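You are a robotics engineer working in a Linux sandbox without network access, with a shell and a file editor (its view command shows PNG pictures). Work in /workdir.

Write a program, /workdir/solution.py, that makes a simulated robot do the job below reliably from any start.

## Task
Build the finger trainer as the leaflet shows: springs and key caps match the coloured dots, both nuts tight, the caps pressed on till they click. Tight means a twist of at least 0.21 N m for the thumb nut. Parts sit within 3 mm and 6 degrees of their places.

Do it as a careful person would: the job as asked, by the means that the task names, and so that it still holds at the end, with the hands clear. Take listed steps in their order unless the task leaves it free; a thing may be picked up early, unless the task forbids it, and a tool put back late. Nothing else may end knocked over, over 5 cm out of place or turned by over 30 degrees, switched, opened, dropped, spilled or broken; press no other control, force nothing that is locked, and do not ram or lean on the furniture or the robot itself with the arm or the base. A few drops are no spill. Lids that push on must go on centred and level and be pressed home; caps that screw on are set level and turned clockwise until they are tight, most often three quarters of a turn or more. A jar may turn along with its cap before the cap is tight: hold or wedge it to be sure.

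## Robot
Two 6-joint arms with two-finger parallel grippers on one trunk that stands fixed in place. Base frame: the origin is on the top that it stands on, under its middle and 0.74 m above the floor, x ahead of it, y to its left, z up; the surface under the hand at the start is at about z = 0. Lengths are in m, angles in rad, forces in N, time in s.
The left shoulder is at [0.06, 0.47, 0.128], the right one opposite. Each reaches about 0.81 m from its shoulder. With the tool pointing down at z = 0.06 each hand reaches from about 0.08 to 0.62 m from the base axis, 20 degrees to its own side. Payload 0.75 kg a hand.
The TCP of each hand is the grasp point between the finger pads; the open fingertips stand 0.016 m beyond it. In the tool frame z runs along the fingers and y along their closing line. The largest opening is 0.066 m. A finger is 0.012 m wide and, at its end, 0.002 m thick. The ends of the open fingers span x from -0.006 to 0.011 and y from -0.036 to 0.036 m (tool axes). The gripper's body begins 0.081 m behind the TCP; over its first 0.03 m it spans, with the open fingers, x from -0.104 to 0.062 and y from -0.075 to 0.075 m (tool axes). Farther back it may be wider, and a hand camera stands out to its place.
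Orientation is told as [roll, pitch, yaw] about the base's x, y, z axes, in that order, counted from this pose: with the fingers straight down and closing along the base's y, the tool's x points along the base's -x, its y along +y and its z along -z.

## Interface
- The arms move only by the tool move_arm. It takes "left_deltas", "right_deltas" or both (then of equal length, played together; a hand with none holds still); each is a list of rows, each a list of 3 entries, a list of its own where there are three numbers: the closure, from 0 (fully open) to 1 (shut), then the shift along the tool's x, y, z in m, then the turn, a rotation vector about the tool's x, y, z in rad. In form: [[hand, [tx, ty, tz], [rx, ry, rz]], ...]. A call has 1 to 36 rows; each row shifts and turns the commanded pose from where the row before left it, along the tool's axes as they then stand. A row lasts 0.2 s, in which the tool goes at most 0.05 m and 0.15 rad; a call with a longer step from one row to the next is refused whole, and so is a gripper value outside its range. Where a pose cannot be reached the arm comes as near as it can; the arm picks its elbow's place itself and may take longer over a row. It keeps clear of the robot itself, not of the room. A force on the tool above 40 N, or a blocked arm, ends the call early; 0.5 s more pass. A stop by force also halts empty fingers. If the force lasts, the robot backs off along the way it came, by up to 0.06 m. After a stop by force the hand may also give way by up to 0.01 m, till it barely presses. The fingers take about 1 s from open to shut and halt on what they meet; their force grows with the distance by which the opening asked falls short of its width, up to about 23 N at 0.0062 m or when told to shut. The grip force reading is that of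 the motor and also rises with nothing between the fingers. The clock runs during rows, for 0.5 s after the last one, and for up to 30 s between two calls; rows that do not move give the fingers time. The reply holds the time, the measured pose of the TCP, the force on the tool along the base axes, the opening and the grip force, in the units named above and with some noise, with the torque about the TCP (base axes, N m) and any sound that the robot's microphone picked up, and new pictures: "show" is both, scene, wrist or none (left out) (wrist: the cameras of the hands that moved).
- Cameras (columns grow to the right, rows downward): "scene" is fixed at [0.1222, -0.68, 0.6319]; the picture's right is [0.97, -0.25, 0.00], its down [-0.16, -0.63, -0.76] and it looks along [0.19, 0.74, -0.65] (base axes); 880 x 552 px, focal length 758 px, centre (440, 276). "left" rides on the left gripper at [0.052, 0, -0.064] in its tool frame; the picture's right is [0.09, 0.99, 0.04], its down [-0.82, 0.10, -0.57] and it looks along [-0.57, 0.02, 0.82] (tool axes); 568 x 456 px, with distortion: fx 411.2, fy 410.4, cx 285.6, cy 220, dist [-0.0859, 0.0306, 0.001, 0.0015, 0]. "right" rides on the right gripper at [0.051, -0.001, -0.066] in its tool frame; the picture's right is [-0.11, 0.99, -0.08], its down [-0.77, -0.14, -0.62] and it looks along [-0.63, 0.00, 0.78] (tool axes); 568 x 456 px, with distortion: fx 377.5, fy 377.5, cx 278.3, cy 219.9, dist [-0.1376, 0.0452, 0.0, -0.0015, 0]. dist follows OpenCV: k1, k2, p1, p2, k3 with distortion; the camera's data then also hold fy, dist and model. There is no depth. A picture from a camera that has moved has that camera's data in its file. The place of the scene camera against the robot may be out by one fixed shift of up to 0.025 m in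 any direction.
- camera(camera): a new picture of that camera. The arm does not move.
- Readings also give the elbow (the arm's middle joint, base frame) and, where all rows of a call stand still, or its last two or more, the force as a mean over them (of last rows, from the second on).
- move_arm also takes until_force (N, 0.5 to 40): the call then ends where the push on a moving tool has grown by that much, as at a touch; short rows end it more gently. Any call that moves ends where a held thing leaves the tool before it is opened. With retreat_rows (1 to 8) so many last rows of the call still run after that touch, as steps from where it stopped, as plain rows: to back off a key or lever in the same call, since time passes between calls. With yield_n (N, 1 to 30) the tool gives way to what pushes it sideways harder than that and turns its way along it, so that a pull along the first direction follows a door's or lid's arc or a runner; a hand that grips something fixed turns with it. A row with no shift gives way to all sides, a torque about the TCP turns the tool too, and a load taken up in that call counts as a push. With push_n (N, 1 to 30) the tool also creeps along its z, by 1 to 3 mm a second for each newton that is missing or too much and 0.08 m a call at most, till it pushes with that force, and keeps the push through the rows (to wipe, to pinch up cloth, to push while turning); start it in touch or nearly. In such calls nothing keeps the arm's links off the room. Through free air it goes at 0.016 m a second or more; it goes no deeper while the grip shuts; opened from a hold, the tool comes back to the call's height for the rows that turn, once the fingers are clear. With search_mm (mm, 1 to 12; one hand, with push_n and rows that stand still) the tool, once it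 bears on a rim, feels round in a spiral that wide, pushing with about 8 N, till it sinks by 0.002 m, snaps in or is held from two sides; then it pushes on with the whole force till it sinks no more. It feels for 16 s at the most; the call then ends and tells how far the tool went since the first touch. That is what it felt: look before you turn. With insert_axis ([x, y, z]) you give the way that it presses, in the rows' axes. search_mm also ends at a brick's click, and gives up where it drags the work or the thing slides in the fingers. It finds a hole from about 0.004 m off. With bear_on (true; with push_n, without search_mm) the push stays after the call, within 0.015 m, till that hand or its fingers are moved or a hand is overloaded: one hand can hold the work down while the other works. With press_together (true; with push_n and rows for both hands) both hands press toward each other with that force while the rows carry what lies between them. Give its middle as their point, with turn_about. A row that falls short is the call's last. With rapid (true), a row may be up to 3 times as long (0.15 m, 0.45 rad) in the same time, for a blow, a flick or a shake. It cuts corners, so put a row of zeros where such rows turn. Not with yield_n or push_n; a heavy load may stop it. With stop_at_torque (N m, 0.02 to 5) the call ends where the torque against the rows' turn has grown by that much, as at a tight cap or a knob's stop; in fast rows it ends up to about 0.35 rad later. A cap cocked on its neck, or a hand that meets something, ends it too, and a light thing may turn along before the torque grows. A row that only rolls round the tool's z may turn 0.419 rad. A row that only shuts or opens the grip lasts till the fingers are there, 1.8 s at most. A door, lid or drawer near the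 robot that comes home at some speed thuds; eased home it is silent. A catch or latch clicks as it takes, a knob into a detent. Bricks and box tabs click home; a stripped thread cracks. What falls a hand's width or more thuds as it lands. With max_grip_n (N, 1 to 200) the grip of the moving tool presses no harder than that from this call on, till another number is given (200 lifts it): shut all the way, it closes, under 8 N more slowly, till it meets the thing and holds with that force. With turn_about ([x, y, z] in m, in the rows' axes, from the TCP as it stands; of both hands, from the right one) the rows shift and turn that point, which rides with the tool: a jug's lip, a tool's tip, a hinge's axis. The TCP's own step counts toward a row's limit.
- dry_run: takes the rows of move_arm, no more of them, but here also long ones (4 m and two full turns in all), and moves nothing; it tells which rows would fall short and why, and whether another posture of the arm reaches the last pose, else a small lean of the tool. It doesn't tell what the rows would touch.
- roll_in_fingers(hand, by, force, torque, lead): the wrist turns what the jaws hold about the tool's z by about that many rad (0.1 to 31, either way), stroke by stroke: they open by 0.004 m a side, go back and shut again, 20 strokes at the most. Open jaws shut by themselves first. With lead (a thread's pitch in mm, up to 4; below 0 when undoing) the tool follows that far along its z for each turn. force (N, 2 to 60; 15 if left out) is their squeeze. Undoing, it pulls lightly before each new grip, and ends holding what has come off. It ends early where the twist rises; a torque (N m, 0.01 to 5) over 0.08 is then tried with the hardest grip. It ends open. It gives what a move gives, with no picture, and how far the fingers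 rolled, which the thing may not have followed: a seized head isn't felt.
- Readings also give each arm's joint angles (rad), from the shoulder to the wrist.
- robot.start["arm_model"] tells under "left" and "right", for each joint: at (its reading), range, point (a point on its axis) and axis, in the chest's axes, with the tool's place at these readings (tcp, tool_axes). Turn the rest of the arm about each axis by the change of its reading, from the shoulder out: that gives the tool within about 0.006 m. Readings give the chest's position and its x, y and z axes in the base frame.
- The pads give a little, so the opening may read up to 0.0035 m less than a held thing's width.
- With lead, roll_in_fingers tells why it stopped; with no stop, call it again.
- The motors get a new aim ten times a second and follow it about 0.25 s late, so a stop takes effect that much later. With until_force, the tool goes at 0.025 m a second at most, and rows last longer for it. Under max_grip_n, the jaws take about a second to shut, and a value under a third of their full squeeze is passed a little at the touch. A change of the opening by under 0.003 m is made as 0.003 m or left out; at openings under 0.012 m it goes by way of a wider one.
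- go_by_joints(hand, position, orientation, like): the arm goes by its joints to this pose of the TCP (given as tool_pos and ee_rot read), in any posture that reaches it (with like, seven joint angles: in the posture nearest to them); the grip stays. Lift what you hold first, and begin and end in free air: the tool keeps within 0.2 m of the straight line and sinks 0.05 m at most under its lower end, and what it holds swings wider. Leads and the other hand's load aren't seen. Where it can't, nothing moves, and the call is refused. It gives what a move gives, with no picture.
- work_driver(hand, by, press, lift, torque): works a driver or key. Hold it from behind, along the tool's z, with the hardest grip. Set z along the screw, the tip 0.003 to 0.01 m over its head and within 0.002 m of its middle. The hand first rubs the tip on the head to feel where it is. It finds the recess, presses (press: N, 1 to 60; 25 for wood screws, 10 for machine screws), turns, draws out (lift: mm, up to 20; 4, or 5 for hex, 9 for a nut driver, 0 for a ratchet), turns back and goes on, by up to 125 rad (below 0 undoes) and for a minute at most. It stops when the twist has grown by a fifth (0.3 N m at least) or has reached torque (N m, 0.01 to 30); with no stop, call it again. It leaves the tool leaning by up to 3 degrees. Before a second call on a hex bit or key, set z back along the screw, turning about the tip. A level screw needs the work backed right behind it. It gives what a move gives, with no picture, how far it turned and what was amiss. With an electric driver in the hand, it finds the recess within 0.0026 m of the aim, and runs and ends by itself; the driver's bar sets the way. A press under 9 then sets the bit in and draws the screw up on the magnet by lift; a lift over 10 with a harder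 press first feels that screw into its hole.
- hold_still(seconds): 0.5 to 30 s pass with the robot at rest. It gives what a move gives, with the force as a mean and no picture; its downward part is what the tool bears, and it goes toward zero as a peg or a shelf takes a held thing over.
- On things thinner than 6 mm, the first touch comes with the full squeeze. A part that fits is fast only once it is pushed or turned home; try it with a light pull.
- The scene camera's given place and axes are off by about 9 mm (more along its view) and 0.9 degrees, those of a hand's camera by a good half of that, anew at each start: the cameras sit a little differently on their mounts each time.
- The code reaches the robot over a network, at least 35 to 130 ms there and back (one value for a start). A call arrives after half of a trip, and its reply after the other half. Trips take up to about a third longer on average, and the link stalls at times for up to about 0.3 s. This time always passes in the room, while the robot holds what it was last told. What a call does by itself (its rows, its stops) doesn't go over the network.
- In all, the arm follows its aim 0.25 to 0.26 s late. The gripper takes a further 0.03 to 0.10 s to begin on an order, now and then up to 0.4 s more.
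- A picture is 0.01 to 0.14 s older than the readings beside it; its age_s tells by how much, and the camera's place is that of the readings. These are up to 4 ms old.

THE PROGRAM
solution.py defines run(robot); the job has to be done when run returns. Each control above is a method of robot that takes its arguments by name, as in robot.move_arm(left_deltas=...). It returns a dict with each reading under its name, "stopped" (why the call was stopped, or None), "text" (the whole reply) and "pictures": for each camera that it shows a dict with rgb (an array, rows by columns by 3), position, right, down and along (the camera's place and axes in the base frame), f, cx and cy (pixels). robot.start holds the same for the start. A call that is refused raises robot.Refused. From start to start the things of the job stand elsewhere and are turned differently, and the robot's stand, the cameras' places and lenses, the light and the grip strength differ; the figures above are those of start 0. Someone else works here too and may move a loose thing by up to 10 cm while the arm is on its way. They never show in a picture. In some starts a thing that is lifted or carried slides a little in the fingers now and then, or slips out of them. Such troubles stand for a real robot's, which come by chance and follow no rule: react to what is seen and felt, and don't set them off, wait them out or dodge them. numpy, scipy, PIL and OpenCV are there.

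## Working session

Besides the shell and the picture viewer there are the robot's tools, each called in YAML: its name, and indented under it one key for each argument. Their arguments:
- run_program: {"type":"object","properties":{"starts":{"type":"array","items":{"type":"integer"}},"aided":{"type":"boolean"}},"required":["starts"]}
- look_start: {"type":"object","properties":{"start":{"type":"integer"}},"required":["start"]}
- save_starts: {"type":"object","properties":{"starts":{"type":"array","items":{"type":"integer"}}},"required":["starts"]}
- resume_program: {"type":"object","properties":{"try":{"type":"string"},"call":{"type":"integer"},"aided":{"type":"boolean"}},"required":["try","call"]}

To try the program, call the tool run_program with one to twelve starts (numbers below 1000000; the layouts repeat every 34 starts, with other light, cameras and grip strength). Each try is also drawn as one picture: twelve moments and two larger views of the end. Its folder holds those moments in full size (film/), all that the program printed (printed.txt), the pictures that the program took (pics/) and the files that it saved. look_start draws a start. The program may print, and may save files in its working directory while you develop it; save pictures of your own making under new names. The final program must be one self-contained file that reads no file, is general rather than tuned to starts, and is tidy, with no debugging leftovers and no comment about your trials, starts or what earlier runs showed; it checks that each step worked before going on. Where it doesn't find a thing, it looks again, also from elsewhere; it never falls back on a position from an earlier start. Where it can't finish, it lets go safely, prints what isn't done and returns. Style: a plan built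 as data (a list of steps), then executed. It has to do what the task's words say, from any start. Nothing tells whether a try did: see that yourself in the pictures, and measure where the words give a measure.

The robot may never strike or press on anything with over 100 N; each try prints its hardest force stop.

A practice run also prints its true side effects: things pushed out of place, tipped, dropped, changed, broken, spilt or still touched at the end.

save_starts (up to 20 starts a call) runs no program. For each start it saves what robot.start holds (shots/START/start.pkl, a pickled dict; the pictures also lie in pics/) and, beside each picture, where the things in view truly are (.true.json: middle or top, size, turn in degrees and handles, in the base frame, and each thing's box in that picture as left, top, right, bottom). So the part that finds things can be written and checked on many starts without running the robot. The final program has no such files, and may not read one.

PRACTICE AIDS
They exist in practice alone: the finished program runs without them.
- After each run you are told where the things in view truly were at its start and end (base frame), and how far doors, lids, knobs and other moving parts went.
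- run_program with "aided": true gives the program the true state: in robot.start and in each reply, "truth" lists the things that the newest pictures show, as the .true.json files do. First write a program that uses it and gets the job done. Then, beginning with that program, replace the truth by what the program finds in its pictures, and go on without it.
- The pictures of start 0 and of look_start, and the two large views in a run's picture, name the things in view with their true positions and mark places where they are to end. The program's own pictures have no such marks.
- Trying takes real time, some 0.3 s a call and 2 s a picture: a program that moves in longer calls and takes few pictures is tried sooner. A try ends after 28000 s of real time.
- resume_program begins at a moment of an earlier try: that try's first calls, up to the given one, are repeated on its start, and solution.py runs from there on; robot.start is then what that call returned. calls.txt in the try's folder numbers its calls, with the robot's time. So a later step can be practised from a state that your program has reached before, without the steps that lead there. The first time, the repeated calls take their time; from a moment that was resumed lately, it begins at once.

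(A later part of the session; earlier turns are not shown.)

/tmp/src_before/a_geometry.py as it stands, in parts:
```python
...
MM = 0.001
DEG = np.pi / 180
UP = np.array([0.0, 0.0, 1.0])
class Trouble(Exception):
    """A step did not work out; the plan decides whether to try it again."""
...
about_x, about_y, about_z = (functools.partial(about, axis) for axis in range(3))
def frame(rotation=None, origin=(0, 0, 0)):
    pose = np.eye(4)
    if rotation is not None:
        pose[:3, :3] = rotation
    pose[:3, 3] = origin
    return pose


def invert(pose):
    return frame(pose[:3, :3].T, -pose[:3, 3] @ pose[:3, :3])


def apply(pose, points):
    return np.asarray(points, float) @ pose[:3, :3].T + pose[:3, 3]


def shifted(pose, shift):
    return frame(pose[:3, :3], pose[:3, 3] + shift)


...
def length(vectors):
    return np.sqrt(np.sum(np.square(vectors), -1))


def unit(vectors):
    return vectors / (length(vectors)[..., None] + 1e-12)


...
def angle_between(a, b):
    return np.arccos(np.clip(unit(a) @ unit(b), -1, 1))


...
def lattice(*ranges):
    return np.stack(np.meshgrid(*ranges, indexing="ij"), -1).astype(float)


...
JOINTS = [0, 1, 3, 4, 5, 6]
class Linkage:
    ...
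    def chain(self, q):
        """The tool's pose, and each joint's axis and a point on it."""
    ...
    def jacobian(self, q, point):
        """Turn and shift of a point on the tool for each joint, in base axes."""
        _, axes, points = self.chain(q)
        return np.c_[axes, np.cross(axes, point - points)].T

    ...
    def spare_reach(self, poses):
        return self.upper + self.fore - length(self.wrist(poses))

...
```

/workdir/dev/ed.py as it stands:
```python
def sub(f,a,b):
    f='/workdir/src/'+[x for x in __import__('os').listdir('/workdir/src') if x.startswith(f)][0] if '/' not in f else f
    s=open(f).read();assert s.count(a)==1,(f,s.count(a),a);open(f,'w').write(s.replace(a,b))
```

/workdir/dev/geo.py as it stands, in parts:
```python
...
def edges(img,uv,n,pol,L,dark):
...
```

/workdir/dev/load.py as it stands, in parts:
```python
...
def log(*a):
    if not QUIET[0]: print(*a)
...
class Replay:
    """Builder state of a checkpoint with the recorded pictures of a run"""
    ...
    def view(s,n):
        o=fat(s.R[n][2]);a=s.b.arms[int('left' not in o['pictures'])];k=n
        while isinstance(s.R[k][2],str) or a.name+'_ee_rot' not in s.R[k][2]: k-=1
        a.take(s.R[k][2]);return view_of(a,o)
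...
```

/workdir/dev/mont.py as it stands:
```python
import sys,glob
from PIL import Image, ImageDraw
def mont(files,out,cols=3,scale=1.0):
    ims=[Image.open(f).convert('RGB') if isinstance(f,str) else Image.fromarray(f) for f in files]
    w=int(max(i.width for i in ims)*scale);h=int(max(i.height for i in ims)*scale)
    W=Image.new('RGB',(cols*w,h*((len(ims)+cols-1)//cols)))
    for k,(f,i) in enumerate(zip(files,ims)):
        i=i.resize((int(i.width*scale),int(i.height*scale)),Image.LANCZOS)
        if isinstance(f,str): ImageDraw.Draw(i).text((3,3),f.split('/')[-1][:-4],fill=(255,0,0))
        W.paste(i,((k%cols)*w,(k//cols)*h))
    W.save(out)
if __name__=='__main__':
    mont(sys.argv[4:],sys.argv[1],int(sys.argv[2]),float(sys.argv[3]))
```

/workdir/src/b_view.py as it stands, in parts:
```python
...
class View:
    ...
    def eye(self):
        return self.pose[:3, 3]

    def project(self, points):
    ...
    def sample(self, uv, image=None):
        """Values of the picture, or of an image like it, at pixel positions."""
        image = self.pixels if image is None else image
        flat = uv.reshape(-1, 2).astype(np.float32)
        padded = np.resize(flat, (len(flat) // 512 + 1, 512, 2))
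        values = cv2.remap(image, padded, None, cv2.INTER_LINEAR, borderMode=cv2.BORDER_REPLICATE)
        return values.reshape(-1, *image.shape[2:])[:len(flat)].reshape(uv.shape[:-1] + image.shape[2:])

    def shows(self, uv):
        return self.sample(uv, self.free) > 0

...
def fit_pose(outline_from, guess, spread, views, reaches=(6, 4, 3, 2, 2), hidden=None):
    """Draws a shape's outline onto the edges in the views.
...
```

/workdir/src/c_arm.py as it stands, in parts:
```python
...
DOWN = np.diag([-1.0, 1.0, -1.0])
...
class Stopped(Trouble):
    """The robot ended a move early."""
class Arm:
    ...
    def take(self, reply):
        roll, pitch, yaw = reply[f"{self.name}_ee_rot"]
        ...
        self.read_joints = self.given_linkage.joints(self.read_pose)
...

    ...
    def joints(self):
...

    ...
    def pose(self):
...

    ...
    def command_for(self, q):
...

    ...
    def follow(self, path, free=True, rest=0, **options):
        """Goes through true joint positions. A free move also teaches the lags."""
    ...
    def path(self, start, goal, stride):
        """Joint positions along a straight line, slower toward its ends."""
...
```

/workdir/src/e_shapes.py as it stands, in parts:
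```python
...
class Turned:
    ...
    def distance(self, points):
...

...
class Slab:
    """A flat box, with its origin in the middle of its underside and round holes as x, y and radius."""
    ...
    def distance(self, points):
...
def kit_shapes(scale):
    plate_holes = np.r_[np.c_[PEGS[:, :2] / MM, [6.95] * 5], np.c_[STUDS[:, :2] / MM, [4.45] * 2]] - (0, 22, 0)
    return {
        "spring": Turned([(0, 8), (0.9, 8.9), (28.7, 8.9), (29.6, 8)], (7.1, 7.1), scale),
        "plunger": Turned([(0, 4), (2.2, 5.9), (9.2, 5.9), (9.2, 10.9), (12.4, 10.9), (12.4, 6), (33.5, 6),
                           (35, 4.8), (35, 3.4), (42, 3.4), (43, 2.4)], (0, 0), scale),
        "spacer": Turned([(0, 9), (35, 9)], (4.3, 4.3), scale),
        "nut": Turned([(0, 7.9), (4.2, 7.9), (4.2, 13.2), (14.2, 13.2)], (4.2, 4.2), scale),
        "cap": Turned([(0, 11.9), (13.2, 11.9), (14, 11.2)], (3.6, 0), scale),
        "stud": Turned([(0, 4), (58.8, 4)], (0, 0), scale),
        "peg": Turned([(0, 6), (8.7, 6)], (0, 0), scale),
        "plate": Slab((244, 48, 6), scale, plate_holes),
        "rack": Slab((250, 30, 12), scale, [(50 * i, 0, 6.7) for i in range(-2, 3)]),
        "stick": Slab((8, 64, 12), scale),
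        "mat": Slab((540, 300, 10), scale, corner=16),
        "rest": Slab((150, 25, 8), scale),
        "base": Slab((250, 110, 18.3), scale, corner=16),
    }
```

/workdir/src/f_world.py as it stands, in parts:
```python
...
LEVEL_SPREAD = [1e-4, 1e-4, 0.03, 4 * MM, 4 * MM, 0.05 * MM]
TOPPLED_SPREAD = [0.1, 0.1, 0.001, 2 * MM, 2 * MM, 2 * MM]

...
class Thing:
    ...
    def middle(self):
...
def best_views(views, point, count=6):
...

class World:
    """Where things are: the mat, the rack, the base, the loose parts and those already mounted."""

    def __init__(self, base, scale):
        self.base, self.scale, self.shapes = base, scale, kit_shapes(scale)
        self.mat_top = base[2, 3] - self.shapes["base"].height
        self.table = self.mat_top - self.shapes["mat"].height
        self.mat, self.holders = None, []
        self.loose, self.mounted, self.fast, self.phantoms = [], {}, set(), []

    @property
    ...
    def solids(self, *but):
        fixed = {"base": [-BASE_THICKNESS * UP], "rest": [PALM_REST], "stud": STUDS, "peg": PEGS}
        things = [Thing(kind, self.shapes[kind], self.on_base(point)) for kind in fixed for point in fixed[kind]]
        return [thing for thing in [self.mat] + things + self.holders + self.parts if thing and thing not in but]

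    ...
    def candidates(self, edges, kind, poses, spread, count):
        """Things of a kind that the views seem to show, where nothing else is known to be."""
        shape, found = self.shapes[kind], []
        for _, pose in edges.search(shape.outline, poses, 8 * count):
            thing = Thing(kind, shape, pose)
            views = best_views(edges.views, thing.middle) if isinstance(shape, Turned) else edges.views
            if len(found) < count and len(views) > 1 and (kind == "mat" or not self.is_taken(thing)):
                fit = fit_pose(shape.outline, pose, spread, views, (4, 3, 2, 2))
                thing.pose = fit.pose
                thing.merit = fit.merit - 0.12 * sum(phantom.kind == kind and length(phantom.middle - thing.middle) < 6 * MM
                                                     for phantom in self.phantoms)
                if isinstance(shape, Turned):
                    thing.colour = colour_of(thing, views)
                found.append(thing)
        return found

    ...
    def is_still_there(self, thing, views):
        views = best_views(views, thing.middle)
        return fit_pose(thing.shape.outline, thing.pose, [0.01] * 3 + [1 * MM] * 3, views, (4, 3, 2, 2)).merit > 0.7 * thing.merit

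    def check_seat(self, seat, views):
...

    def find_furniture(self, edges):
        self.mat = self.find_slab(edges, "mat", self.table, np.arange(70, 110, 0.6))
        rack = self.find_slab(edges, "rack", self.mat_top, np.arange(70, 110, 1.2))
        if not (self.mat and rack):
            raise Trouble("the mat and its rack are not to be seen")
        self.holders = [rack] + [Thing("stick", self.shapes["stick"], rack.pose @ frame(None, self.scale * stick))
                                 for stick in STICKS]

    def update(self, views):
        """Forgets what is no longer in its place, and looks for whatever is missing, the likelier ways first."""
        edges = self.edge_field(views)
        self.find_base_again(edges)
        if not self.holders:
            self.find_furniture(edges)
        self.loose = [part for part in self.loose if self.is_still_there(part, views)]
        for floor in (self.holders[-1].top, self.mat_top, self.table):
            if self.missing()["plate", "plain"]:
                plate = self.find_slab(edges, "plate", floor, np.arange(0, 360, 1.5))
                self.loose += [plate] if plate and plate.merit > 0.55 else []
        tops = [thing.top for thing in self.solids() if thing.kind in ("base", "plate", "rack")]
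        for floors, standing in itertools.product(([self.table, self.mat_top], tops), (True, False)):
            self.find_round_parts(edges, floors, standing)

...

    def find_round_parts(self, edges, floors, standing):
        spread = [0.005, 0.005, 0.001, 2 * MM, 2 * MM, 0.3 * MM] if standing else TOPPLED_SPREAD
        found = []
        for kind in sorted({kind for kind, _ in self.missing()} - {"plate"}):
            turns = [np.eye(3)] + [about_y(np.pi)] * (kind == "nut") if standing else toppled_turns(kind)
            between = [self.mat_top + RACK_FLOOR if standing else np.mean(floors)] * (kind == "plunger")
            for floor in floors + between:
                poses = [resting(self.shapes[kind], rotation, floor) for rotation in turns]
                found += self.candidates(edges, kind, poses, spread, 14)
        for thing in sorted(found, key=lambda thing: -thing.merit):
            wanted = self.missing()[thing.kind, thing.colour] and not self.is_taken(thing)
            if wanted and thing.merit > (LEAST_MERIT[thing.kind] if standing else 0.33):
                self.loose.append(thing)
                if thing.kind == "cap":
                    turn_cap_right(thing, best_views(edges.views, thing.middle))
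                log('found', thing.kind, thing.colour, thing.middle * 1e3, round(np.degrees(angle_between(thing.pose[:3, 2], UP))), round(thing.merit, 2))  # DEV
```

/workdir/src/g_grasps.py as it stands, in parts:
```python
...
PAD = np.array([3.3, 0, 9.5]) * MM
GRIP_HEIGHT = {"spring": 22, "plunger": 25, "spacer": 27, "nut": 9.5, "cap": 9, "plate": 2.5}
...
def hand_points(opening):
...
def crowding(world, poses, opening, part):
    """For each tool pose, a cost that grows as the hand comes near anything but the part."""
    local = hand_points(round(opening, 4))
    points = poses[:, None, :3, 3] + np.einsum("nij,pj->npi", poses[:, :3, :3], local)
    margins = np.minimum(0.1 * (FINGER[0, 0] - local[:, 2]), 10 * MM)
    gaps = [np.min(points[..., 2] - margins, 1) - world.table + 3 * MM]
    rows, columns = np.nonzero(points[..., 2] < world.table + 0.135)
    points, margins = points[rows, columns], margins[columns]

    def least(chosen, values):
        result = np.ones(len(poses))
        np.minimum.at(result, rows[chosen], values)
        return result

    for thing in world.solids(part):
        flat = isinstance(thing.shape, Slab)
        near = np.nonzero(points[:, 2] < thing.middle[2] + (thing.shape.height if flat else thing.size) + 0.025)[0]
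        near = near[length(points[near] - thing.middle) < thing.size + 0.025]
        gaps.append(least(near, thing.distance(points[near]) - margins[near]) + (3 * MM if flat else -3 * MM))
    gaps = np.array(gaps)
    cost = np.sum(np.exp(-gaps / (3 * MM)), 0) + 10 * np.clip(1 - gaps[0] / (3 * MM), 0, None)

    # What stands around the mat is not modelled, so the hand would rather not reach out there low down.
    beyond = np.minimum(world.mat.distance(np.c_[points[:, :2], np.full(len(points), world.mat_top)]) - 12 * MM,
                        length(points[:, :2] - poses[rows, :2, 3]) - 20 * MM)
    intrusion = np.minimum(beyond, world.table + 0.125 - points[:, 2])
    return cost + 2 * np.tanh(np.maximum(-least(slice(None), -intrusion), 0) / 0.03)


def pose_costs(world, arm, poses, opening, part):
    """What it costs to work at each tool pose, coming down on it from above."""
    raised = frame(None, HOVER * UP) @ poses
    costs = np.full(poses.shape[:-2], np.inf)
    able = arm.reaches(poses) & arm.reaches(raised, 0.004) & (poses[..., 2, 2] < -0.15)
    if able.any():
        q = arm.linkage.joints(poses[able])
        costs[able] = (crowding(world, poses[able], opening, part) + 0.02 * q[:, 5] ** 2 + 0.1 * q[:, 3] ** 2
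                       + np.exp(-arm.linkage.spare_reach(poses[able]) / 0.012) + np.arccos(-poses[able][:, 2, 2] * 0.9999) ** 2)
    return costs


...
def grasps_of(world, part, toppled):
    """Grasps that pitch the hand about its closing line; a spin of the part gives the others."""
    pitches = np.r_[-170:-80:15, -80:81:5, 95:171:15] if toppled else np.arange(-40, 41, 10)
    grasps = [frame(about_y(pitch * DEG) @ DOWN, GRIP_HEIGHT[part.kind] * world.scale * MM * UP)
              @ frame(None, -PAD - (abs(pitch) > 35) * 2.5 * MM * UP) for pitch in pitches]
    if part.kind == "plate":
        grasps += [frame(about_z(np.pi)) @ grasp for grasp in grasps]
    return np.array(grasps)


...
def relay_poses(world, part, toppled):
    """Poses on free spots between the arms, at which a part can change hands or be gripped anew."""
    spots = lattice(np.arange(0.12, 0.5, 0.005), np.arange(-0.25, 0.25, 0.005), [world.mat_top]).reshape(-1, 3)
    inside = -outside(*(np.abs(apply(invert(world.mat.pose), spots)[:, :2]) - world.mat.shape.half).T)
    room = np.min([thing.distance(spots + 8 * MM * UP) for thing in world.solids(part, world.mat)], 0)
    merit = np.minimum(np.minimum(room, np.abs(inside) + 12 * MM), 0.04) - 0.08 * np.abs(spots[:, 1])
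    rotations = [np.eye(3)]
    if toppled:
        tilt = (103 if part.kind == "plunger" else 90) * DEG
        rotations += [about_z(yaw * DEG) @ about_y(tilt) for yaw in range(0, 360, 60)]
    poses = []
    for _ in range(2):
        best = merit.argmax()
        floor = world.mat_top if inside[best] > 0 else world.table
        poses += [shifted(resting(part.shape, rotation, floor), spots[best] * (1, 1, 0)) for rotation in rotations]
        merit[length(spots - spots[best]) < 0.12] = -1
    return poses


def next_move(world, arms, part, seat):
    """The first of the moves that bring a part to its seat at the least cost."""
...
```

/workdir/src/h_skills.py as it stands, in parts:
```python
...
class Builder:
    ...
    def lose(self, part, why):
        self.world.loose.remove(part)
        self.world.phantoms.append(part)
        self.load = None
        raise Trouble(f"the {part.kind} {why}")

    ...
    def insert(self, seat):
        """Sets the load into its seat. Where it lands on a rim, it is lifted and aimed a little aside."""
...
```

View /workdir/view/a.png

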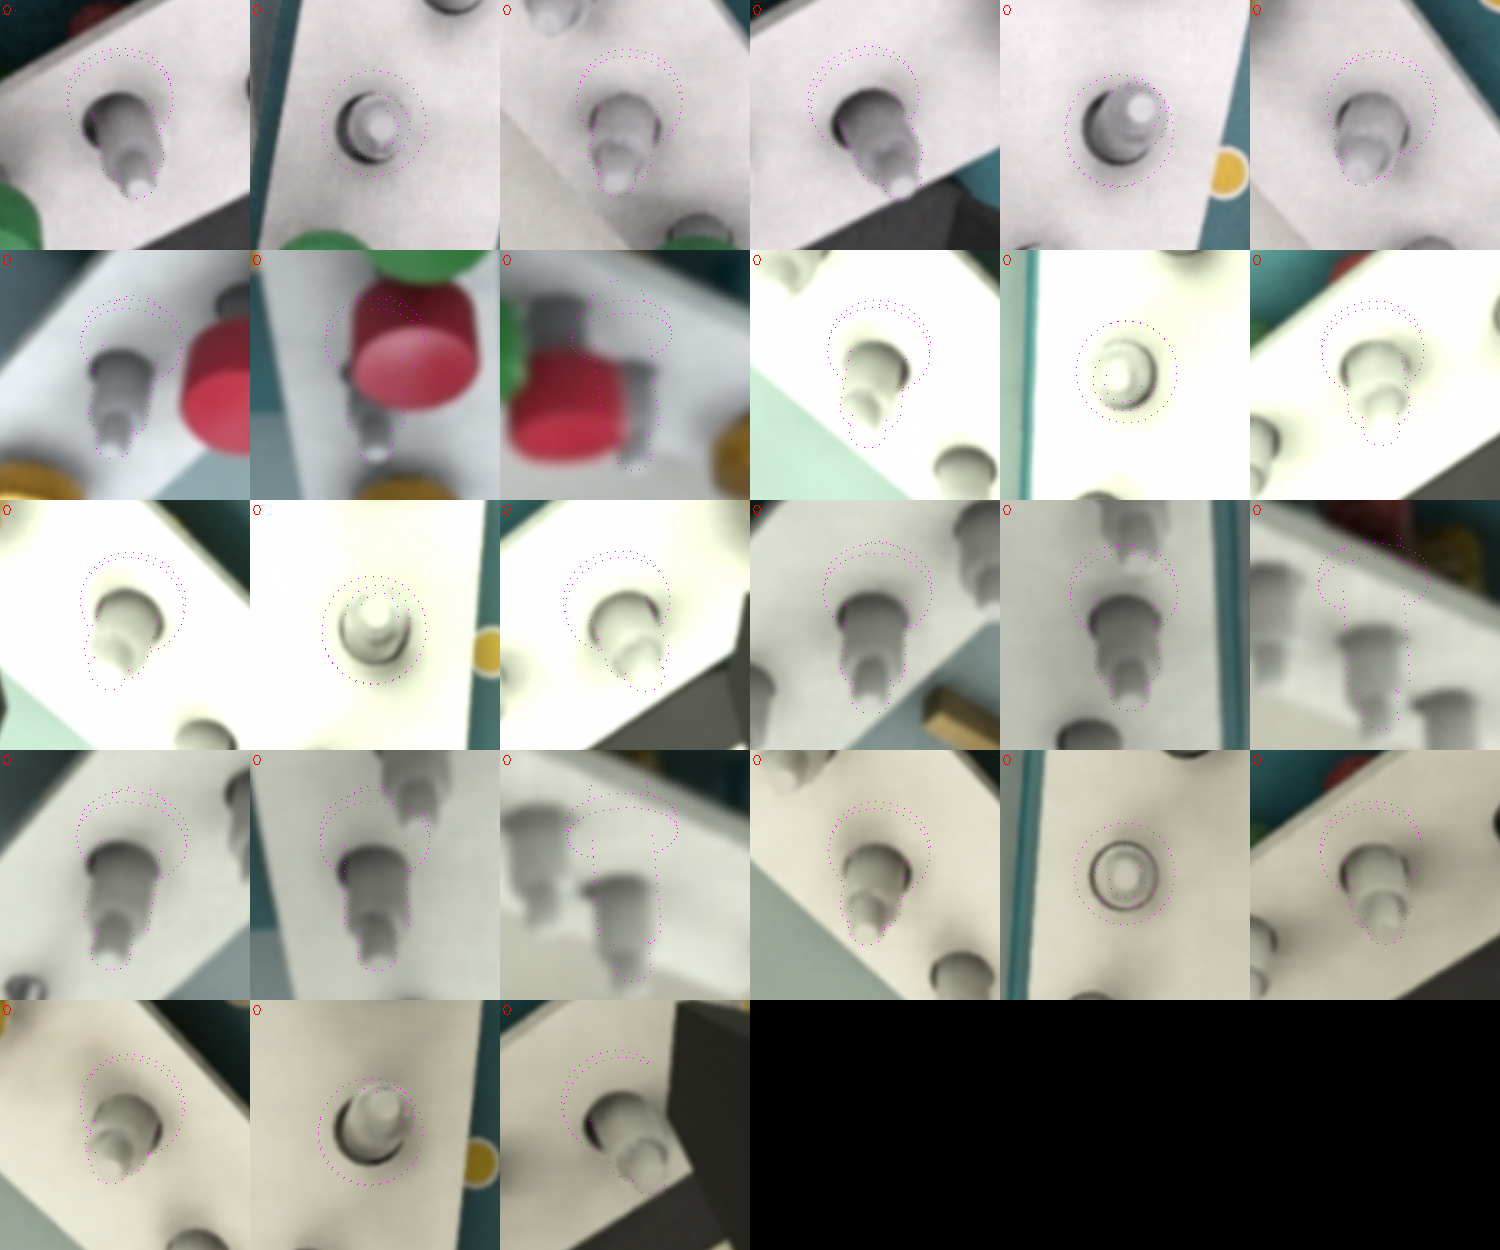

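```bash
cd /workdir && dev/lg 021_start1 850 1260 | grep "landed\|MOVE\|TROUBLE\|SLID\|placed\|SOUND" | cut -c1-130;  dev/lg 021_start1 870 900 | grep "base \|in hand"; dev/lg 021_start19 835 1060 | grep "landed\|MOVE\|TROUBLE\|SLID\|placed\|SOUND" | cut -c1-130
```

```text
[851 1309] MOVE cap red right [267.64 -347.31 3.53] tilt 38 pitch -40 cost 2.5 
[873 1339] landed [1.17 1.05 7.88] 8.4
[885 1351] landed [1.48 0.97 7.83] 10.1
[897 1362] landed [0.57 1.31 7.92] 9.4
[911 1375] landed [-0.03 1.8 7.86] 9.5
[925 1388] landed [-0.2 1.84 7.88] 9.8
[941 1403] landed [1.67 0.86 1.46] 8.0
[944 1405] SOUND heard: snap
[948 1411] placed [-1.84 -2.88 -0 -0.83 1.13 0.12] 0.8 0.7 53
[952 1429] MOVE cap yellow right [319.23 -349.79 -1.74] tilt 70 pitch 40 cost 3.1 
[976 1460] in hand [-0 -0 -0 0 0 0] 0.72 0.5 26 0.0219 SLID
[999 1482] landed [-0.12 0.2 16.13] 17.9
[1018 1499] landed [2.54 1.42 16.41] 15.4
[1037 1516] landed [1.12 0.92 16.29] 14.8
[1057 1533] landed [1.68 0.52 15.95] 14.2
[1076 1550] landed [0.72 0.66 16.29] 14.6
[1099 1571] landed [0.2 0.21 16.2 ] 18.9
[1123 1592] landed [-0.29 -0.33 15.94] 17.8
[1142 1610] landed [2.43 0.28 16.06] 12.9
[1142 1610] TROUBLE mount yellow cap the cap does not go into its place
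[1177 1665] placed [4.05 0.87 0 0.11 -1.69 -0.78] 0.29 0.18 51
[1177 1665] TROUBLE free_hand the cap did not stay where it was put
[1206 1744] MOVE cap yellow right [363.23 -45.48 10.97] tilt 85 pitch 55 cost 2.1 
[874 1342] in hand [0.67 -10.8 0 0.02 -0.03 0.49] 0.82 0.68 37 0.0214 
[874 1342] base [-0.44 0.97 0.84 -0.11 -0.06 -0.22] 0.77 99
[886 1353] in hand [-0.01 -11.46 -0 0.04 -0.05 0.49] 0.84 0.74 37 0.0214 
[886 1353] base [-0.38 0.42 -0.31 -0.07 0.15 -0.27] 0.76 97
[898 1365] in hand [0.13 -11.46 -0 0.03 -0.04 0.5 ] 0.83 0.7 37 0.0214 
[898 1365] base [-0.49 1.16 -0.12 0.08 -0.06 -0.21] 0.75 106
[844 1237] landed [0.32 0.37 8.67] 10.4
[859 1251] landed [0.48 0.72 1.81] 6.8
[867 1258] SOUND heard: snap
[871 1264] placed [-2.02 -4.2 -0 -1.57 0.92 0.49] 0.82 0.69 55
[871 1264] MOVE cap green right [311.76 -137.67 12.48] tilt 0 pitch -10 cost 0.5 
[893 1290] landed [0.97 2.18 8.53] 13.2
[905 1301] landed [0.21 1.43 8.5 ] 13.2
[915 1311] landed [0.4 1.19 8.44] 12.0
[927 1323] landed [1.13 1.52 8.66] 10.8
[939 1335] landed [0.33 1.09 8.47] 5.8
[950 1346] landed [0.02 0.79 8.51] 12.1
[964 1359] landed [-0.29 1.34 8.55] 8.4
[978 1372] landed [-0.31 1.11 1.06] 9.5
[979 1373] SOUND heard: snap
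[983 1379] placed [-0.06 -2.16 -0 -1.36 -0.25 0.05] 0.72 0.63 55
[983 1379] MOVE cap red right [256.02 -129.31 12.5 ] tilt 0 pitch 0 cost 0.8 
[1008 1406] landed [0.71 1.34 1.52] 9.7
[1009 1407] SOUND heard: snap
[1013 1412] placed [0.77 -3.65 -0 -0.85 0.6 0.01] 0.82 0.68 55
[1013 1412] MOVE cap yellow right [428.08 -181.1 12.25] tilt 0 pitch 0 cost 0.3 
[1032 1435] landed [0.15 2.02 8.32] 12.5
[1048 1449] landed [0.56 1.72 1.36] 10.1
[1049 1450] SOUND heard: snap
[1053 1455] placed [-3.83 2.13 -0 -0.57 0.24 -0.02] 0.83 0.76 55
```

```bash
cd /workdir && cp -r src src_021 && python - <<'E'
import sys;sys.path.insert(0,'dev')
from ed import sub
sub('a','from dataclasses import dataclass, field, replace','from dataclasses import dataclass')
sub('a','''    def jacobian(self, q, point):
        """Turn and shift of a point on the tool for each joint, in base axes."""
        _, axes, points = self.chain(q)
        return np.c_[axes, np.cross(axes, point - points)].T

''','')
sub('a','''        return np.stack([swing, lift - self.crook, bend + self.crook, np.arctan2(rest[..., 1, 2], rest[..., 0, 2]),
                         np.arccos(np.clip(rest[..., 2, 2], -1, 1)), np.arctan2(rest[..., 2, 1], -rest[..., 2, 0])], -1)


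''','''        return np.stack([swing, lift - self.crook, bend + self.crook,
                         np.arctan2(rest[..., 1, 2], rest[..., 0, 2]), np.arccos(np.clip(rest[..., 2, 2], -1, 1)),
                         np.arctan2(rest[..., 2, 1], -rest[..., 2, 0])], -1)
''')
sub('c','''SWING_PLAY = 1.1 * MM
''','''SWING_PLAY = 1.1 * MM
LEAST_SPARE_REACH = 6 * MM  # with less, the elbow may turn over
REARMOST_WRIST = -25 * MM  # counted from the shoulder; farther back stands the trunk
''')
sub('c','''    def reaches(self, poses, spare=0.008):
        q = self.linkage.joints(poses) - self.offsets
        return (np.all((q > self.linkage.low + 0.06) & (q < self.linkage.high - 0.06), -1)
                & (q[..., 4] > 0.3) & (np.abs(q[..., 3]) < 1.9) & (self.linkage.spare_reach(poses) > spare))

    def within_reach(self, pose, spare=0.004):
        """The pose, drawn level toward the shoulder if it is too far away."""
        wrist = self.linkage.wrist(pose)
        limit = np.sqrt((self.linkage.upper + self.linkage.fore - spare) ** 2 - wrist[2] ** 2)
        return shifted(pose, np.r_[unit(wrist[:2]) * min(0, limit - length(wrist[:2])), 0])
''','''    @property
    def limits(self):
        return np.clip([self.linkage.low + 0.06, self.linkage.high - 0.06] + self.offsets, -3.05, 3.05)

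    def reaches(self, poses, spare=0.01):
        q, (low, high) = self.linkage.joints(poses), self.limits
        return (np.all((q > low) & (q < high), -1) & (q[..., 4] > 0.3) & (np.abs(q[..., 3]) < 1.9)
                & (self.linkage.spare_reach(poses) > spare) & (self.linkage.wrist(poses)[..., 0] > REARMOST_WRIST))

    def joints_for(self, pose):
        """True joint positions for the pose; one that is too far away or too far back is first shifted level."""
        x, y, z = self.linkage.wrist(pose)
        spot = np.array([max(x, REARMOST_WRIST), y, 0])
        farthest = np.sqrt((self.linkage.upper + self.linkage.fore - LEAST_SPARE_REACH) ** 2 - z ** 2)
        q = self.linkage.joints(shifted(pose, unit(spot) * min(length(spot), farthest) - (x, y, 0)))
        return np.clip(q, *self.limits)
''')
sub('c','''            if self.reply["stopped"]:
                self.command, self.command_known = self.read_pose, False
                raise Stopped(self.reply["stopped"])
        self.command = last
''','''            if self.reply["stopped"] or self.command_known and self.is_astray:
                self.command, self.command_known = self.read_pose, False
                raise Stopped(self.reply["stopped"]) if self.reply["stopped"] else Trouble("the arm did not follow")
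        self.command = last

    @property
    def is_astray(self):
        """Whether a row fell short, or the elbow has turned over."""
        return "out of reach" in self.reply["text"] or self.reply[f"{self.name}_joint angles"][3] < self.linkage.crook
''')
sub('c','''        r = self.command[:3, :3] @ DOWN
''','''        r, like = self.command[:3, :3] @ DOWN, np.zeros(7)
        like[JOINTS] = self.given_linkage.joints(self.command)
''')
sub('c','''                                              orientation=[float(angle) for angle in angles],
                                              like=self.reply[f"{self.name}_joint angles"]))''','''                                              orientation=[float(angle) for angle in angles], like=like.tolist()))''')
sub('c','''        q0, q1 = self.linkage.joints(start), self.linkage.joints(goal)
''','''        q0, q1 = self.joints_for(start), self.joints_for(goal)
''')
sub('c','''        shift = goal[:3, 3] - start[:3, 3]
        paces = np.r_[0.5, np.ones(int(max(length(shift) / stride, angle / 0.135))), 0.5]
        poses = [frame(self.linkage.pose(q0 + (q1 - q0) * share)[:3, :3], start[:3, 3] + shift * share)
                 for share in np.cumsum(paces) / paces.sum()]
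        return [self.linkage.joints(self.within_reach(pose, 0.002)) for pose in poses]

    def go(self, *goals, stride=0.04, **options):
        poses = [self.aim] + [self.within_reach(goal, 0.002) for goal in goals]
        self.follow([q for a, b in zip(poses, poses[1:]) for q in self.path(a, b, stride)], **options)
''','''        origin, shift = turning[0][:3, 3], (turning[-1] - turning[0])[:3, 3]
        paces = np.r_[0.5, np.ones(int(max(length(shift) / stride, angle / 0.135))), 0.5]
        for share in np.cumsum(paces) / paces.sum():
            q = q0 + (q1 - q0) * share
            yield np.r_[self.joints_for(frame(self.linkage.pose(q)[:3, :3], origin + shift * share))[:5], q[5]]

    def go(self, *goals, stride=0.04, **options):
        self.follow([q for a, b in zip((self.aim, *goals), goals) for q in self.path(a, b, stride)], **options)
''')
sub('c','''        lead = np.sign(across)''','''        if np.hypot(radial, across) > 0.02:
            raise Trouble("the hand is far off its way")
        lead = np.sign(across)''')
sub('c','self.command_for(self.linkage.joints(change @','self.command_for(self.joints_for(change @')
sub('c','''            if self.linkage.spare_reach(pose) > 0.01:
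                break
        return self.within_reach(pose)''','''            if self.linkage.spare_reach(pose) > 0.01:
                break
        return pose''')
E
grep -n "replace(" src/*.py; cat dev/t12.py dev/t10.py dev/par
```

```text
src/y_plan.py:17:        return f"{self.action} {self.seats[0].colour} {self.seats[0].kind}".replace("plain ", "")
from data import *
QUIET[0]=True
for s in sorted(RUNS)[int(sys.argv[1])::2]:
    arms,b,sc,V,C,T=survey(s);w=pickle.load(open(f'world{s}.pkl','rb'));out=[];t0=time.time()
    steps=[('spring',c,p) for c,p in zip(COLOURS,PEGS)]+[('plunger','plain',p+.0208*UP) for p in PEGS]+[('spacer','plain',p) for p in STUDS]+[('plate','plain',np.array([0,.022,.035]))]+[('nut','yellow',p+.05*UP) for p in STUDS]+[('cap',c,p+.0558*UP) for c,p in zip(COLOURS,PEGS)]
    for k,c,p in steps:
        seat=w.on_base(p);P=[x for x in w.loose if (x.kind,x.colour)==(k,c)]
        if not P: continue
        part=min(P,key=lambda x:length(x.middle-seat[:3,3]));m=next_move(w,arms,part,seat);ph=np.degrees(np.arccos(-m.grasp[2,2]*.99999))
        if m.cost>2.5 or m.target is not seat: out.append('%s%s %s %d %.1f%s'%(k[:3],'L'*int(part.pose[2,2]<.9),m.arm.name[0],ph+.5,m.cost,'' if m.target is seat else ' R%d'%np.degrees(np.arccos(m.target[2,2]))))
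        w.loose.remove(part);part.pose=seat;w.mounted[len(w.mounted)]=part
    print(s,'%.0fs'%(time.time()-t0),out,flush=True)
from data import *
QUIET[0]=True
for s in sorted(RUNS)[int(sys.argv[1])::2]:
    arms,b,sc,V,C,T=survey(s);t0=time.time();w=World(b,sc);w.update(V);w.rejected=[];w.rack=w.holders[0]
    tb=[t for t in T if 'trainer' in t['name']][0];X=frame(b[:3,:3],[*b[:2,3],w.mat_top])@invert(frame(about_z(tb['yaw']*DEG),[*tb['centre'][:2],tb['foot_top_z'][0]]))
    bad=[]
    for t in T:
        k=t['name'].split()[-1]
        if k=='base':continue
        c=[p for p in w.loose if p.kind==k and (k not in('cap','spring') or p.colour in t['name'])]
        p=min(c,key=lambda p:length(p.middle-apply(X,t['centre'])),default=None)
        if not p or length(p.middle-apply(X,t['centre']))>.006: bad.append(t['name'])
        elif t['tilt']>5: bad.append('ok %s %d/%d %.2f'%(k,t['tilt'],np.degrees(np.arccos(p.pose[2,2])),p.merit))
    print(s,'%.0fs'%(time.time()-t0),np.array([w.mat.merit,w.rack.merit,w.loose[0].merit,min(p.merit for p in w.loose if p.pose[2,2]>.9)]),dict(w.missing()),bad,[(p.kind,p.colour,int(np.degrees(np.arccos(p.pose[2,2]))),round(float(p.merit),2),np.array(getattr(p,'shade',0))) for p in w.loose if p.kind in('cap','nut') and (p.pose[2,2]<.99 or p.merit<(.7 if p.kind=='cap' else .55) or getattr(p,'shade',[1])[0]<.9)],'rej',[(p.kind,round(float(p.merit),2)) for p in w.rejected[:2]],flush=True)
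    pickle.dump(w,open(f'world{s}.pkl','wb'))
#!/bin/bash
export OMP_NUM_THREADS=1 OPENBLAS_NUM_THREADS=1; python $1 0 & python $1 1; wait
```

```bash
cd /workdir && python - <<'E'
import sys;sys.path.insert(0,'dev')
from ed import sub
sub('e','''        "base": Slab((250, 110, 18.3), scale, corner=16),
''','''        "base": Slab((250, 110, 18.3), scale, corner=16),
        "leaflet": Slab((430, 500, 100), 1),
''')
sub('f','''class World:
    """Where things are: the mat, the rack, the base, the loose parts and those already mounted."""
''','''def common_print(points, views):
    """For a grid of points, how much pattern the views have in common there: most if it lies on a printed face."""
    uvs = [view.project(points) for view in views]
    shown = np.array([view.shows(uv) for view, uv in zip(views, uvs)])
    shades = [np.log(view.sample(uv).sum(2) + 30) for view, uv in zip(views, uvs)]
    patterns = shown * [shade - cv2.GaussianBlur(shade, (0, 0), 3) for shade in shades]
    return (patterns.sum(0) ** 2 - (patterns ** 2).sum(0)) / (shown.sum(0) ** 2 + 1)


class World:
    """Where things are: the mat, the rack, the leaflet, the base, the loose parts and those already mounted."""
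''')
sub('f','self.mat, self.holders = None, []','self.mat, self.leaflet, self.holders = None, None, []')
sub('f','''        return [thing for thing in [self.mat] + things + self.holders + self.parts if thing and thing not in but]''',
'''        things += [self.mat, self.leaflet] + self.holders + self.parts
        return [thing for thing in things if thing and thing not in but]''')
sub('f','''    def find_furniture(self, edges):
''','''    def find_leaflet(self, views):
        """The leaflet leans back on its stand, somewhere behind the mat."""
        shape, cell, found = self.shapes["leaflet"], 3 * MM, []
        grid = lattice(np.arange(-0.35, 0.35, cell), np.arange(0, 0.13, cell), [0])[:, :, 0]
        views = [view for view in views if view.eye[0] > self.mat.middle[0]]
        for gap, yaw in itertools.product(np.arange(0, 0.07, cell), np.arange(177, 183.1, 1.5)):
            foot = self.mat.pose @ frame(about_z(yaw * DEG) @ about_x(60 * DEG), (0, -self.mat.shape.half[1] - gap, 0))
            score = common_print(apply(foot, grid), views).sum(1)
            score = ndimage.uniform_filter(score, int(2 * shape.half[0] / cell), mode="constant")
            found.append((score.max(), foot @ frame(None, (grid[score.argmax(), 0, 0], shape.half[1], -shape.height))))
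        self.leaflet = Thing("leaflet", shape, max(found, key=lambda pair: pair[0])[1])
        log('leaflet', apply(invert(self.mat.pose) @ self.leaflet.pose, (0, -shape.half[1], shape.height)) * 1e3, max(found, key=lambda pair: pair[0])[0])  # DEV

    def find_furniture(self, edges):
''')
sub('f','''            self.find_furniture(edges)
''','''            self.find_furniture(edges)
        self.find_leaflet(views)
''')
E
cd dev && cat > t32.py <<'E'
from load import *
for s in sys.argv[1:]:
    L=open(f'/workdir/runs/021_start{s}/log.txt').read().splitlines();prev=None
    r=Replay(f'021_start{s}',f'021_start{s}/ck51.pkl');w=r.w
    ev=[(int(l[1:].split()[0]),next(int(m[1:].split()[0]) for m in L[i:] if 'CHECKPOINT' in m)) for i,l in enumerate(L) if 'STEP survey' in l][:7]
    for (a,b),(c,_) in zip(ev,ev[1:]+[(len(r.R),0)]):
        V=[r.view(n) for n in range(a+1,b+1) if r.R[n][2]['pictures']];t=time.time();print(s,b,end=' ');w.find_leaflet(V);G=[]
        for n in range(a,c):
            for arm in r.b.arms:
                if arm.name+'_deltas' in r.R[n][1]:
                    arm.take(r.R[n][2]);H=hand_points(round(arm.opening,3));d=w.leaflet.distance(apply(arm.pose,H));G.append((d.min()*1e3,n,H[d.argmin()]*1e3))
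        print('    %.1fs least gap'%(time.time()-t),*min(G,key=lambda g:g[0]))
E
python t32.py 14 9 4 3 0 1
```

```text
14 51 leaflet [   8.   -176.09    0.  ] 1.296142662250906
    2.5s least gap 51.423442425754445 44 [  8.5 -34.5  16. ]
14 184 leaflet [  11.   -176.09    0.  ] 1.3284572172653855
    1.7s least gap -17.08500149416656 382 [-104.  -24.  -92.]
14 411 leaflet [   8.   -184.88    0.  ] 0.5686021804290209
    1.6s least gap 122.7438099010984 403 [ 8.5 33.  16. ]
14 441 leaflet [   5.   -187.96    0.  ] 1.473399748151693
    1.7s least gap -27.92714473122618 447 [-104.  -24.  -92.]
14 475 leaflet [ -36.95 -208.02    0.  ] 0.41242404065106336
    1.6s least gap 23.505788229994593 492 [-2.  15.5 16. ]
14 520 leaflet [  -6.99 -212.45    0.  ] 0.8410910203662945
    2.5s least gap 28.3213802512361 532 [-2.  13.5 16. ]
14 587 leaflet [ -18.97 -204.08    0.  ] 0.8147468523135137
    1.1s least gap 99.93972779991704 580 [ 8.5 33.  16. ]
9 51 leaflet [ -91.   -173.96   -0.  ] 1.15904328256828
    1.7s least gap 73.7623571644028 30 [  8.5 -34.5  16. ]
9 145 leaflet [ -85.   -173.96    0.  ] 0.8356943019538364
    1.7s least gap 5.533674700108654 389 [-2. 14. 16.]
9 419 leaflet [ -73.   -173.96   -0.  ] 0.49523204060313264
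    0.8s least gap 111.79826718720001 393 [ 23.  78. -74.]
9 449 leaflet [-109.   -173.96    0.  ] 0.7986661674225373
    1.7s least gap 82.46785427128566 428 [  8.5 -34.5  16. ]
9 479 leaflet [ -37.   -173.96   -0.  ] 0.5439263796628502
    1.6s least gap 112.34656196901548 453 [ 31.  61. -44.]
9 509 leaflet [ -91.   -173.96   -0.  ] 1.168410191136889
    1.8s least gap 8.942681940469848 524 [-2.   7.5 16. ]
9 1063 leaflet [ -82.   -173.96    0.  ] 0.7937142387287474
    1.7s least gap 96.5263532918622 1324 [-23. -78. -74.]
4 51 leaflet [ -25.   -183.01    0.  ] 1.3278376028024905
    1.9s least gap -10.295209459015492 330 [-104.  -24.  -92.]
3 51 leaflet [  29.  -173.8    0. ] 1.4889772594139847
    1.8s least gap -33.38707584709974 359 [-104.   24.  -92.]
0 51 leaflet [  -7.   -182.03    0.  ] 1.4810802161781635
    1.9s least gap 30.43729183407858 677 [-23. -78. -74.]
0 824 leaflet [ -10.   -182.03    0.  ] 1.1394357697022213
    1.7s least gap 121.8784396259233 803 [ 8.5 33.  16. ]
0 922 leaflet [  -7.   -179.03    0.  ] 0.5957099396304661
    1.0s least gap 158.9692572477826 902 [ 8.5 34.5 16. ]
0 1028 leaflet [ -10.   -182.03    0.  ] 1.437338375864315
    1.7s least gap 99.41476713259239 1008 [ 8.5 34.5 16. ]
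0 1131 leaflet [  -7.   -182.03    0.  ] 0.6268913968591309
    1.7s least gap 142.95425982004744 1110 [ 8.5 34.5 16. ]
0 1216 leaflet [  -7.   -182.03    0.  ] 1.433169834950172
    1.7s least gap 92.63961799717656 1195 [  8.5 -33.   16. ]
0 1301 leaflet [ -10.   -182.03    0.  ] 1.0716798689263538
    1.6s least gap 119.56832313929677 1280 [ 8.5 33.  16. ]
1 51 leaflet [ -36.95 -174.62   -0.  ] 1.4020135777459457
    1.9s least gap 21.685997491775105 1175 [-104.   24. -135.]
1 1202 leaflet [ -30.96 -174.93    0.  ] 0.7209917505338668
    1.7s least gap 84.79896179469914 1227 [ 63. -14. -72.]
```

```bash
cd /workdir && python - <<'E'
import sys;sys.path.insert(0,'dev')
from ed import sub
sub('f','''        self.find_leaflet(views)
''','')
sub('f','''        self.holders = [rack] + [Thing("stick"''','''        self.find_leaflet(edges.views)
        self.holders = [rack] + [Thing("stick"''')
sub('f','''                thing.pose = fit.pose
                thing.merit = fit.merit - 0.12 * sum(phantom.kind == kind and length(phantom.middle - thing.middle) < 6 * MM
                                                     for phantom in self.phantoms)
''','''                thing.pose, thing.merit = fit.pose, fit.merit
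''')
sub('f','''        for thing in sorted(found, key=lambda thing: -thing.merit):
''','''        for thing in sorted(found, key=lambda thing: 0.15 * self.letdowns_at(thing) - thing.merit):
''')
sub('f','''    def find_round_parts(self, edges, floors, standing):
''','''    def letdowns_at(self, thing):
        """How often such a part was believed to be at that place, and then not got."""
        return sum(other.kind == thing.kind and length(other.middle - thing.middle) < 8 * MM for other in self.letdowns)

    def find_round_parts(self, edges, floors, standing):
''')
sub('f','self.fast, self.phantoms = ','self.fast, self.letdowns = ')
sub('h','self.world.phantoms.append','self.world.letdowns.append')
sub('f','''        views = best_views(views, thing.middle)
        return fit_pose(thing.shape.outline, thing.pose, [0.01] * 3 + [1 * MM] * 3, views, (4, 3, 2, 2)).merit > 0.7 * thing.merit
''','''        fit = fit_pose(thing.shape.outline, thing.pose, NEAR_SPREAD, best_views(views, thing.middle), (4, 3, 2, 2))
        return fit.merit > 0.7 * thing.merit
''')
sub('f','''TOPPLED_SPREAD = [''','''NEAR_SPREAD = [0.02] * 3 + [1 * MM] * 3
TOPPLED_SPREAD = [''')
sub('g','''    gaps = [np.min(points[..., 2] - margins, 1) - world.table + 3 * MM]
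''','''    gaps = [np.min(gap - margins, 1) + 3 * MM for gap in (points[..., 2] - world.table, world.leaflet.distance(points))]
''')
sub('g','''    for thing in world.solids(part):
        flat''','''    for thing in world.solids(part, world.leaflet):
        flat''')
sub('g','''    # What stands around the mat is not modelled, so the hand would rather not reach out there low down.
    beyond = np.minimum(world.mat.distance(np.c_[points[:, :2], np.full(len(points), world.mat_top)]) - 12 * MM,
                        length(points[:, :2] - poses[rows, :2, 3]) - 20 * MM)
    intrusion = np.minimum(beyond, world.table + 0.125 - points[:, 2])
''','''    # What stands to the sides of the mat is not modelled, so the hand would rather not reach out there low down.
    intrusion = np.min([np.abs(apply(invert(world.mat.pose), points)[:, 0]) - world.mat.shape.half[0] - 12 * MM,
                        length(points[:, :2] - poses[rows, :2, 3]) - 20 * MM, world.table + 0.125 - points[:, 2]], 0)
''')
sub('g','''    able = arm.reaches(poses) & arm.reaches(raised, 0.004) & (poses[..., 2, 2] < -0.15)
    if able.any():
        q = arm.linkage.joints(poses[able])
        costs[able] = (crowding(world, poses[able], opening, part) + 0.02 * q[:, 5] ** 2 + 0.1 * q[:, 3] ** 2
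                       + np.exp(-arm.linkage.spare_reach(poses[able]) / 0.012) + np.arccos(-poses[able][:, 2, 2] * 0.9999) ** 2)
''','''    able = arm.reaches(poses) & arm.reaches(raised, LEAST_SPARE_REACH) & (poses[..., 2, 2] < -0.15)
    if able.any():
        poses = poses[able]
        q, lean = arm.linkage.joints(poses), angle_between(poses[:, :3, 2], -UP)
        costs[able] = (crowding(world, poses, opening, part) + lean ** 2 + 0.02 * q[:, 5] ** 2 + 0.1 * q[:, 3] ** 2
                       + np.exp(-arm.linkage.spare_reach(poses) / 0.012))
''')
sub('g','''    grasps = [frame(about_y(pitch * DEG) @ DOWN, GRIP_HEIGHT[part.kind] * world.scale * MM * UP)
              @ frame(None, -PAD - (abs(pitch) > 35) * 2.5 * MM * UP) for pitch in pitches]
''','''    heights = GRIP_HEIGHT[part.kind] + 4.5 * (part.kind == "plunger") * (np.abs(pitches) > 100)  # clear of its collar
    grasps = [frame(about_y(pitch * DEG) @ DOWN, height * world.scale * MM * UP)
              @ frame(None, -PAD - (abs(pitch) > 35) * 2.5 * MM * UP) for pitch, height in zip(pitches, heights)]
''')
sub('g','np.arange(0.12, 0.5, 0.005), np.arange(-0.25, 0.25, 0.005)','np.arange(0.15, 0.45, 0.005), np.arange(-0.25, 0.25, 0.005)')
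sub('/workdir/dev/t12.py',"out.append('%s%s %s %d %.1f%s'%(k[:3],'L'*int(part.pose[2,2]<.9),m.arm.name[0],ph+.5,m.cost,'' if m.target is seat else ' R%d'%np.degrees(np.arccos(m.target[2,2]))))",
"""
            t='%s%d'%(k[:3],np.degrees(angle_between(part.pose[:3,2],UP)))
            for _ in range(4):
                t+=' %s p%d lean%d c%.1f'%(m.arm.name[0],round(np.degrees(np.arctan2(-m.grasp[0,2],-m.grasp[2,2]))),np.degrees(angle_between((m.start@m.grasp)[:3,2],-UP)),m.cost)
                if m.target is seat: break
                t+=' > R%d(%.2f,%.2f)'%(np.degrees(np.arccos(m.target[2,2])),*m.target[:2,3]);part.pose=m.target;m=next_move(w,arms,part,seat)
            out.append(t)""")
E
cd dev; ./par t10.py | cut -c1-200; ./par t12.py
```

```text
1 32s [0.62 0.53 0.92 0.56] {} ['ok spring 90/86 0.55'] [('cap', 'red', 32, 0.82, array([0.99, 0.62])), ('cap', 'yellow', 41, 0.41, array([1.  , 0.62]))] rej []
0 32s [0.53 0.73 0.95 0.56] {} ['ok spring 90/88 0.54', 'ok cap 84/98 0.65'] [('cap', 'blue', 98, 0.65, array([0.62, 0.69]))] rej []
4 36s [0.56 0.84 0.94 0.66] {} ['ok plunger 56/56 0.59'] [] rej []
3 37s [0.59 0.71 0.83 0.58] {} ['ok plunger 80/80 0.55'] [] rej []
5 28s [0.73 0.77 0.92 0.55] {} ['ok spring 90/89 0.49'] [('cap', 'blue', 0, 0.68, array([0.99, 0.62]))] rej []
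6 38s [0.71 0.66 0.95 0.66] {} ['ok plunger 54/53 0.59'] [] rej []
7 41s [0.65 0.85 0.94 0.59] {} ['ok plunger 73/72 0.71'] [] rej []
8 39s [0.54 0.74 0.95 0.56] {} ['ok plunger 74/74 0.50'] [('cap', 'blue', 0, 0.64, array([1.03, 0.62])), ('cap', 'black', 0, 0.63, array([1.07, 0.62]))] rej []
9 36s [0.62 0.83 0.92 0.53] {} ['ok plunger 98/97 0.50'] [('cap', 'yellow', 0, 0.65, array([1.01, 0.62]))] rej []
11 31s [0.44 0.57 0.95 0.59] {} ['ok spring 90/65 0.47', 'ok spring 90/67 0.44'] [('cap', 'yellow', 0, 0.66, array([1.03, 0.62])), ('cap', 'red', 67, 0.39, array([0.86, 0.62]))] rej []
16 38s [0.57 0.74 0.89 0.52] {} ['ok plunger 77/78 0.48', 'ok plunger 63/62 0.53'] [] rej []
14 43s [0.64 0.66 0.95 0.61] {} ['ok plunger 65/63 0.55'] [('cap', 'red', 37, 0.8, array([1.01, 0.62]))] rej []
19 27s [0.72 0.76 0.94 0.64] {} ['ok spacer 90/90 0.53'] [] rej []
20 37s [0.71 0.71 0.92 0.67] {} ['ok plunger 54/53 0.48', 'ok plunger 64/63 0.59'] [('cap', 'green', 0, 0.69, array([1.  , 0.62]))] rej []
0 19s ['spr88 l p55 lean36 c3.6', 'cap98 r p65 lean34 c5.6']
1 20s ['spr86 l p-50 lean36 c5.4']
4 9s []
3 15s ['plu80 l p95 lean17 c5.3 > R103(0.16,-0.14) r p50 lean53 c2.2']
6 9s ['plu53 l p65 lean11 c2.8']
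5 17s ['spr89 l p-55 lean34 c4.4']
8 15s ['plu74 r p-95 lean20 c5.5 > R103(0.16,-0.02) r p-70 lean33 c2.6']
11 13s ['spr65 l p55 lean44 c6.5', 'spr67 l p-25 lean42 c3.5']
7 16s ['plu72 r p-95 lean22 c5.2 > R103(0.29,0.05) r p55 lean48 c2.3']
9 15s ['plu97 r p110 lean15 c5.8 > R103(0.16,0.02) r p-60 lean43 c2.6']
16 22s ['plu78 l p95 lean19 c5.6 > R103(0.21,-0.13) r p50 lean53 c2.5', 'plu62 r p-80 lean17 c2.9']
14 16s ['plu63 r p-80 lean18 c3.1']
20 14s ['plu63 r p-80 lean16 c3.4']
19 11s ['spa90 l p55 lean34 c2.9']
```

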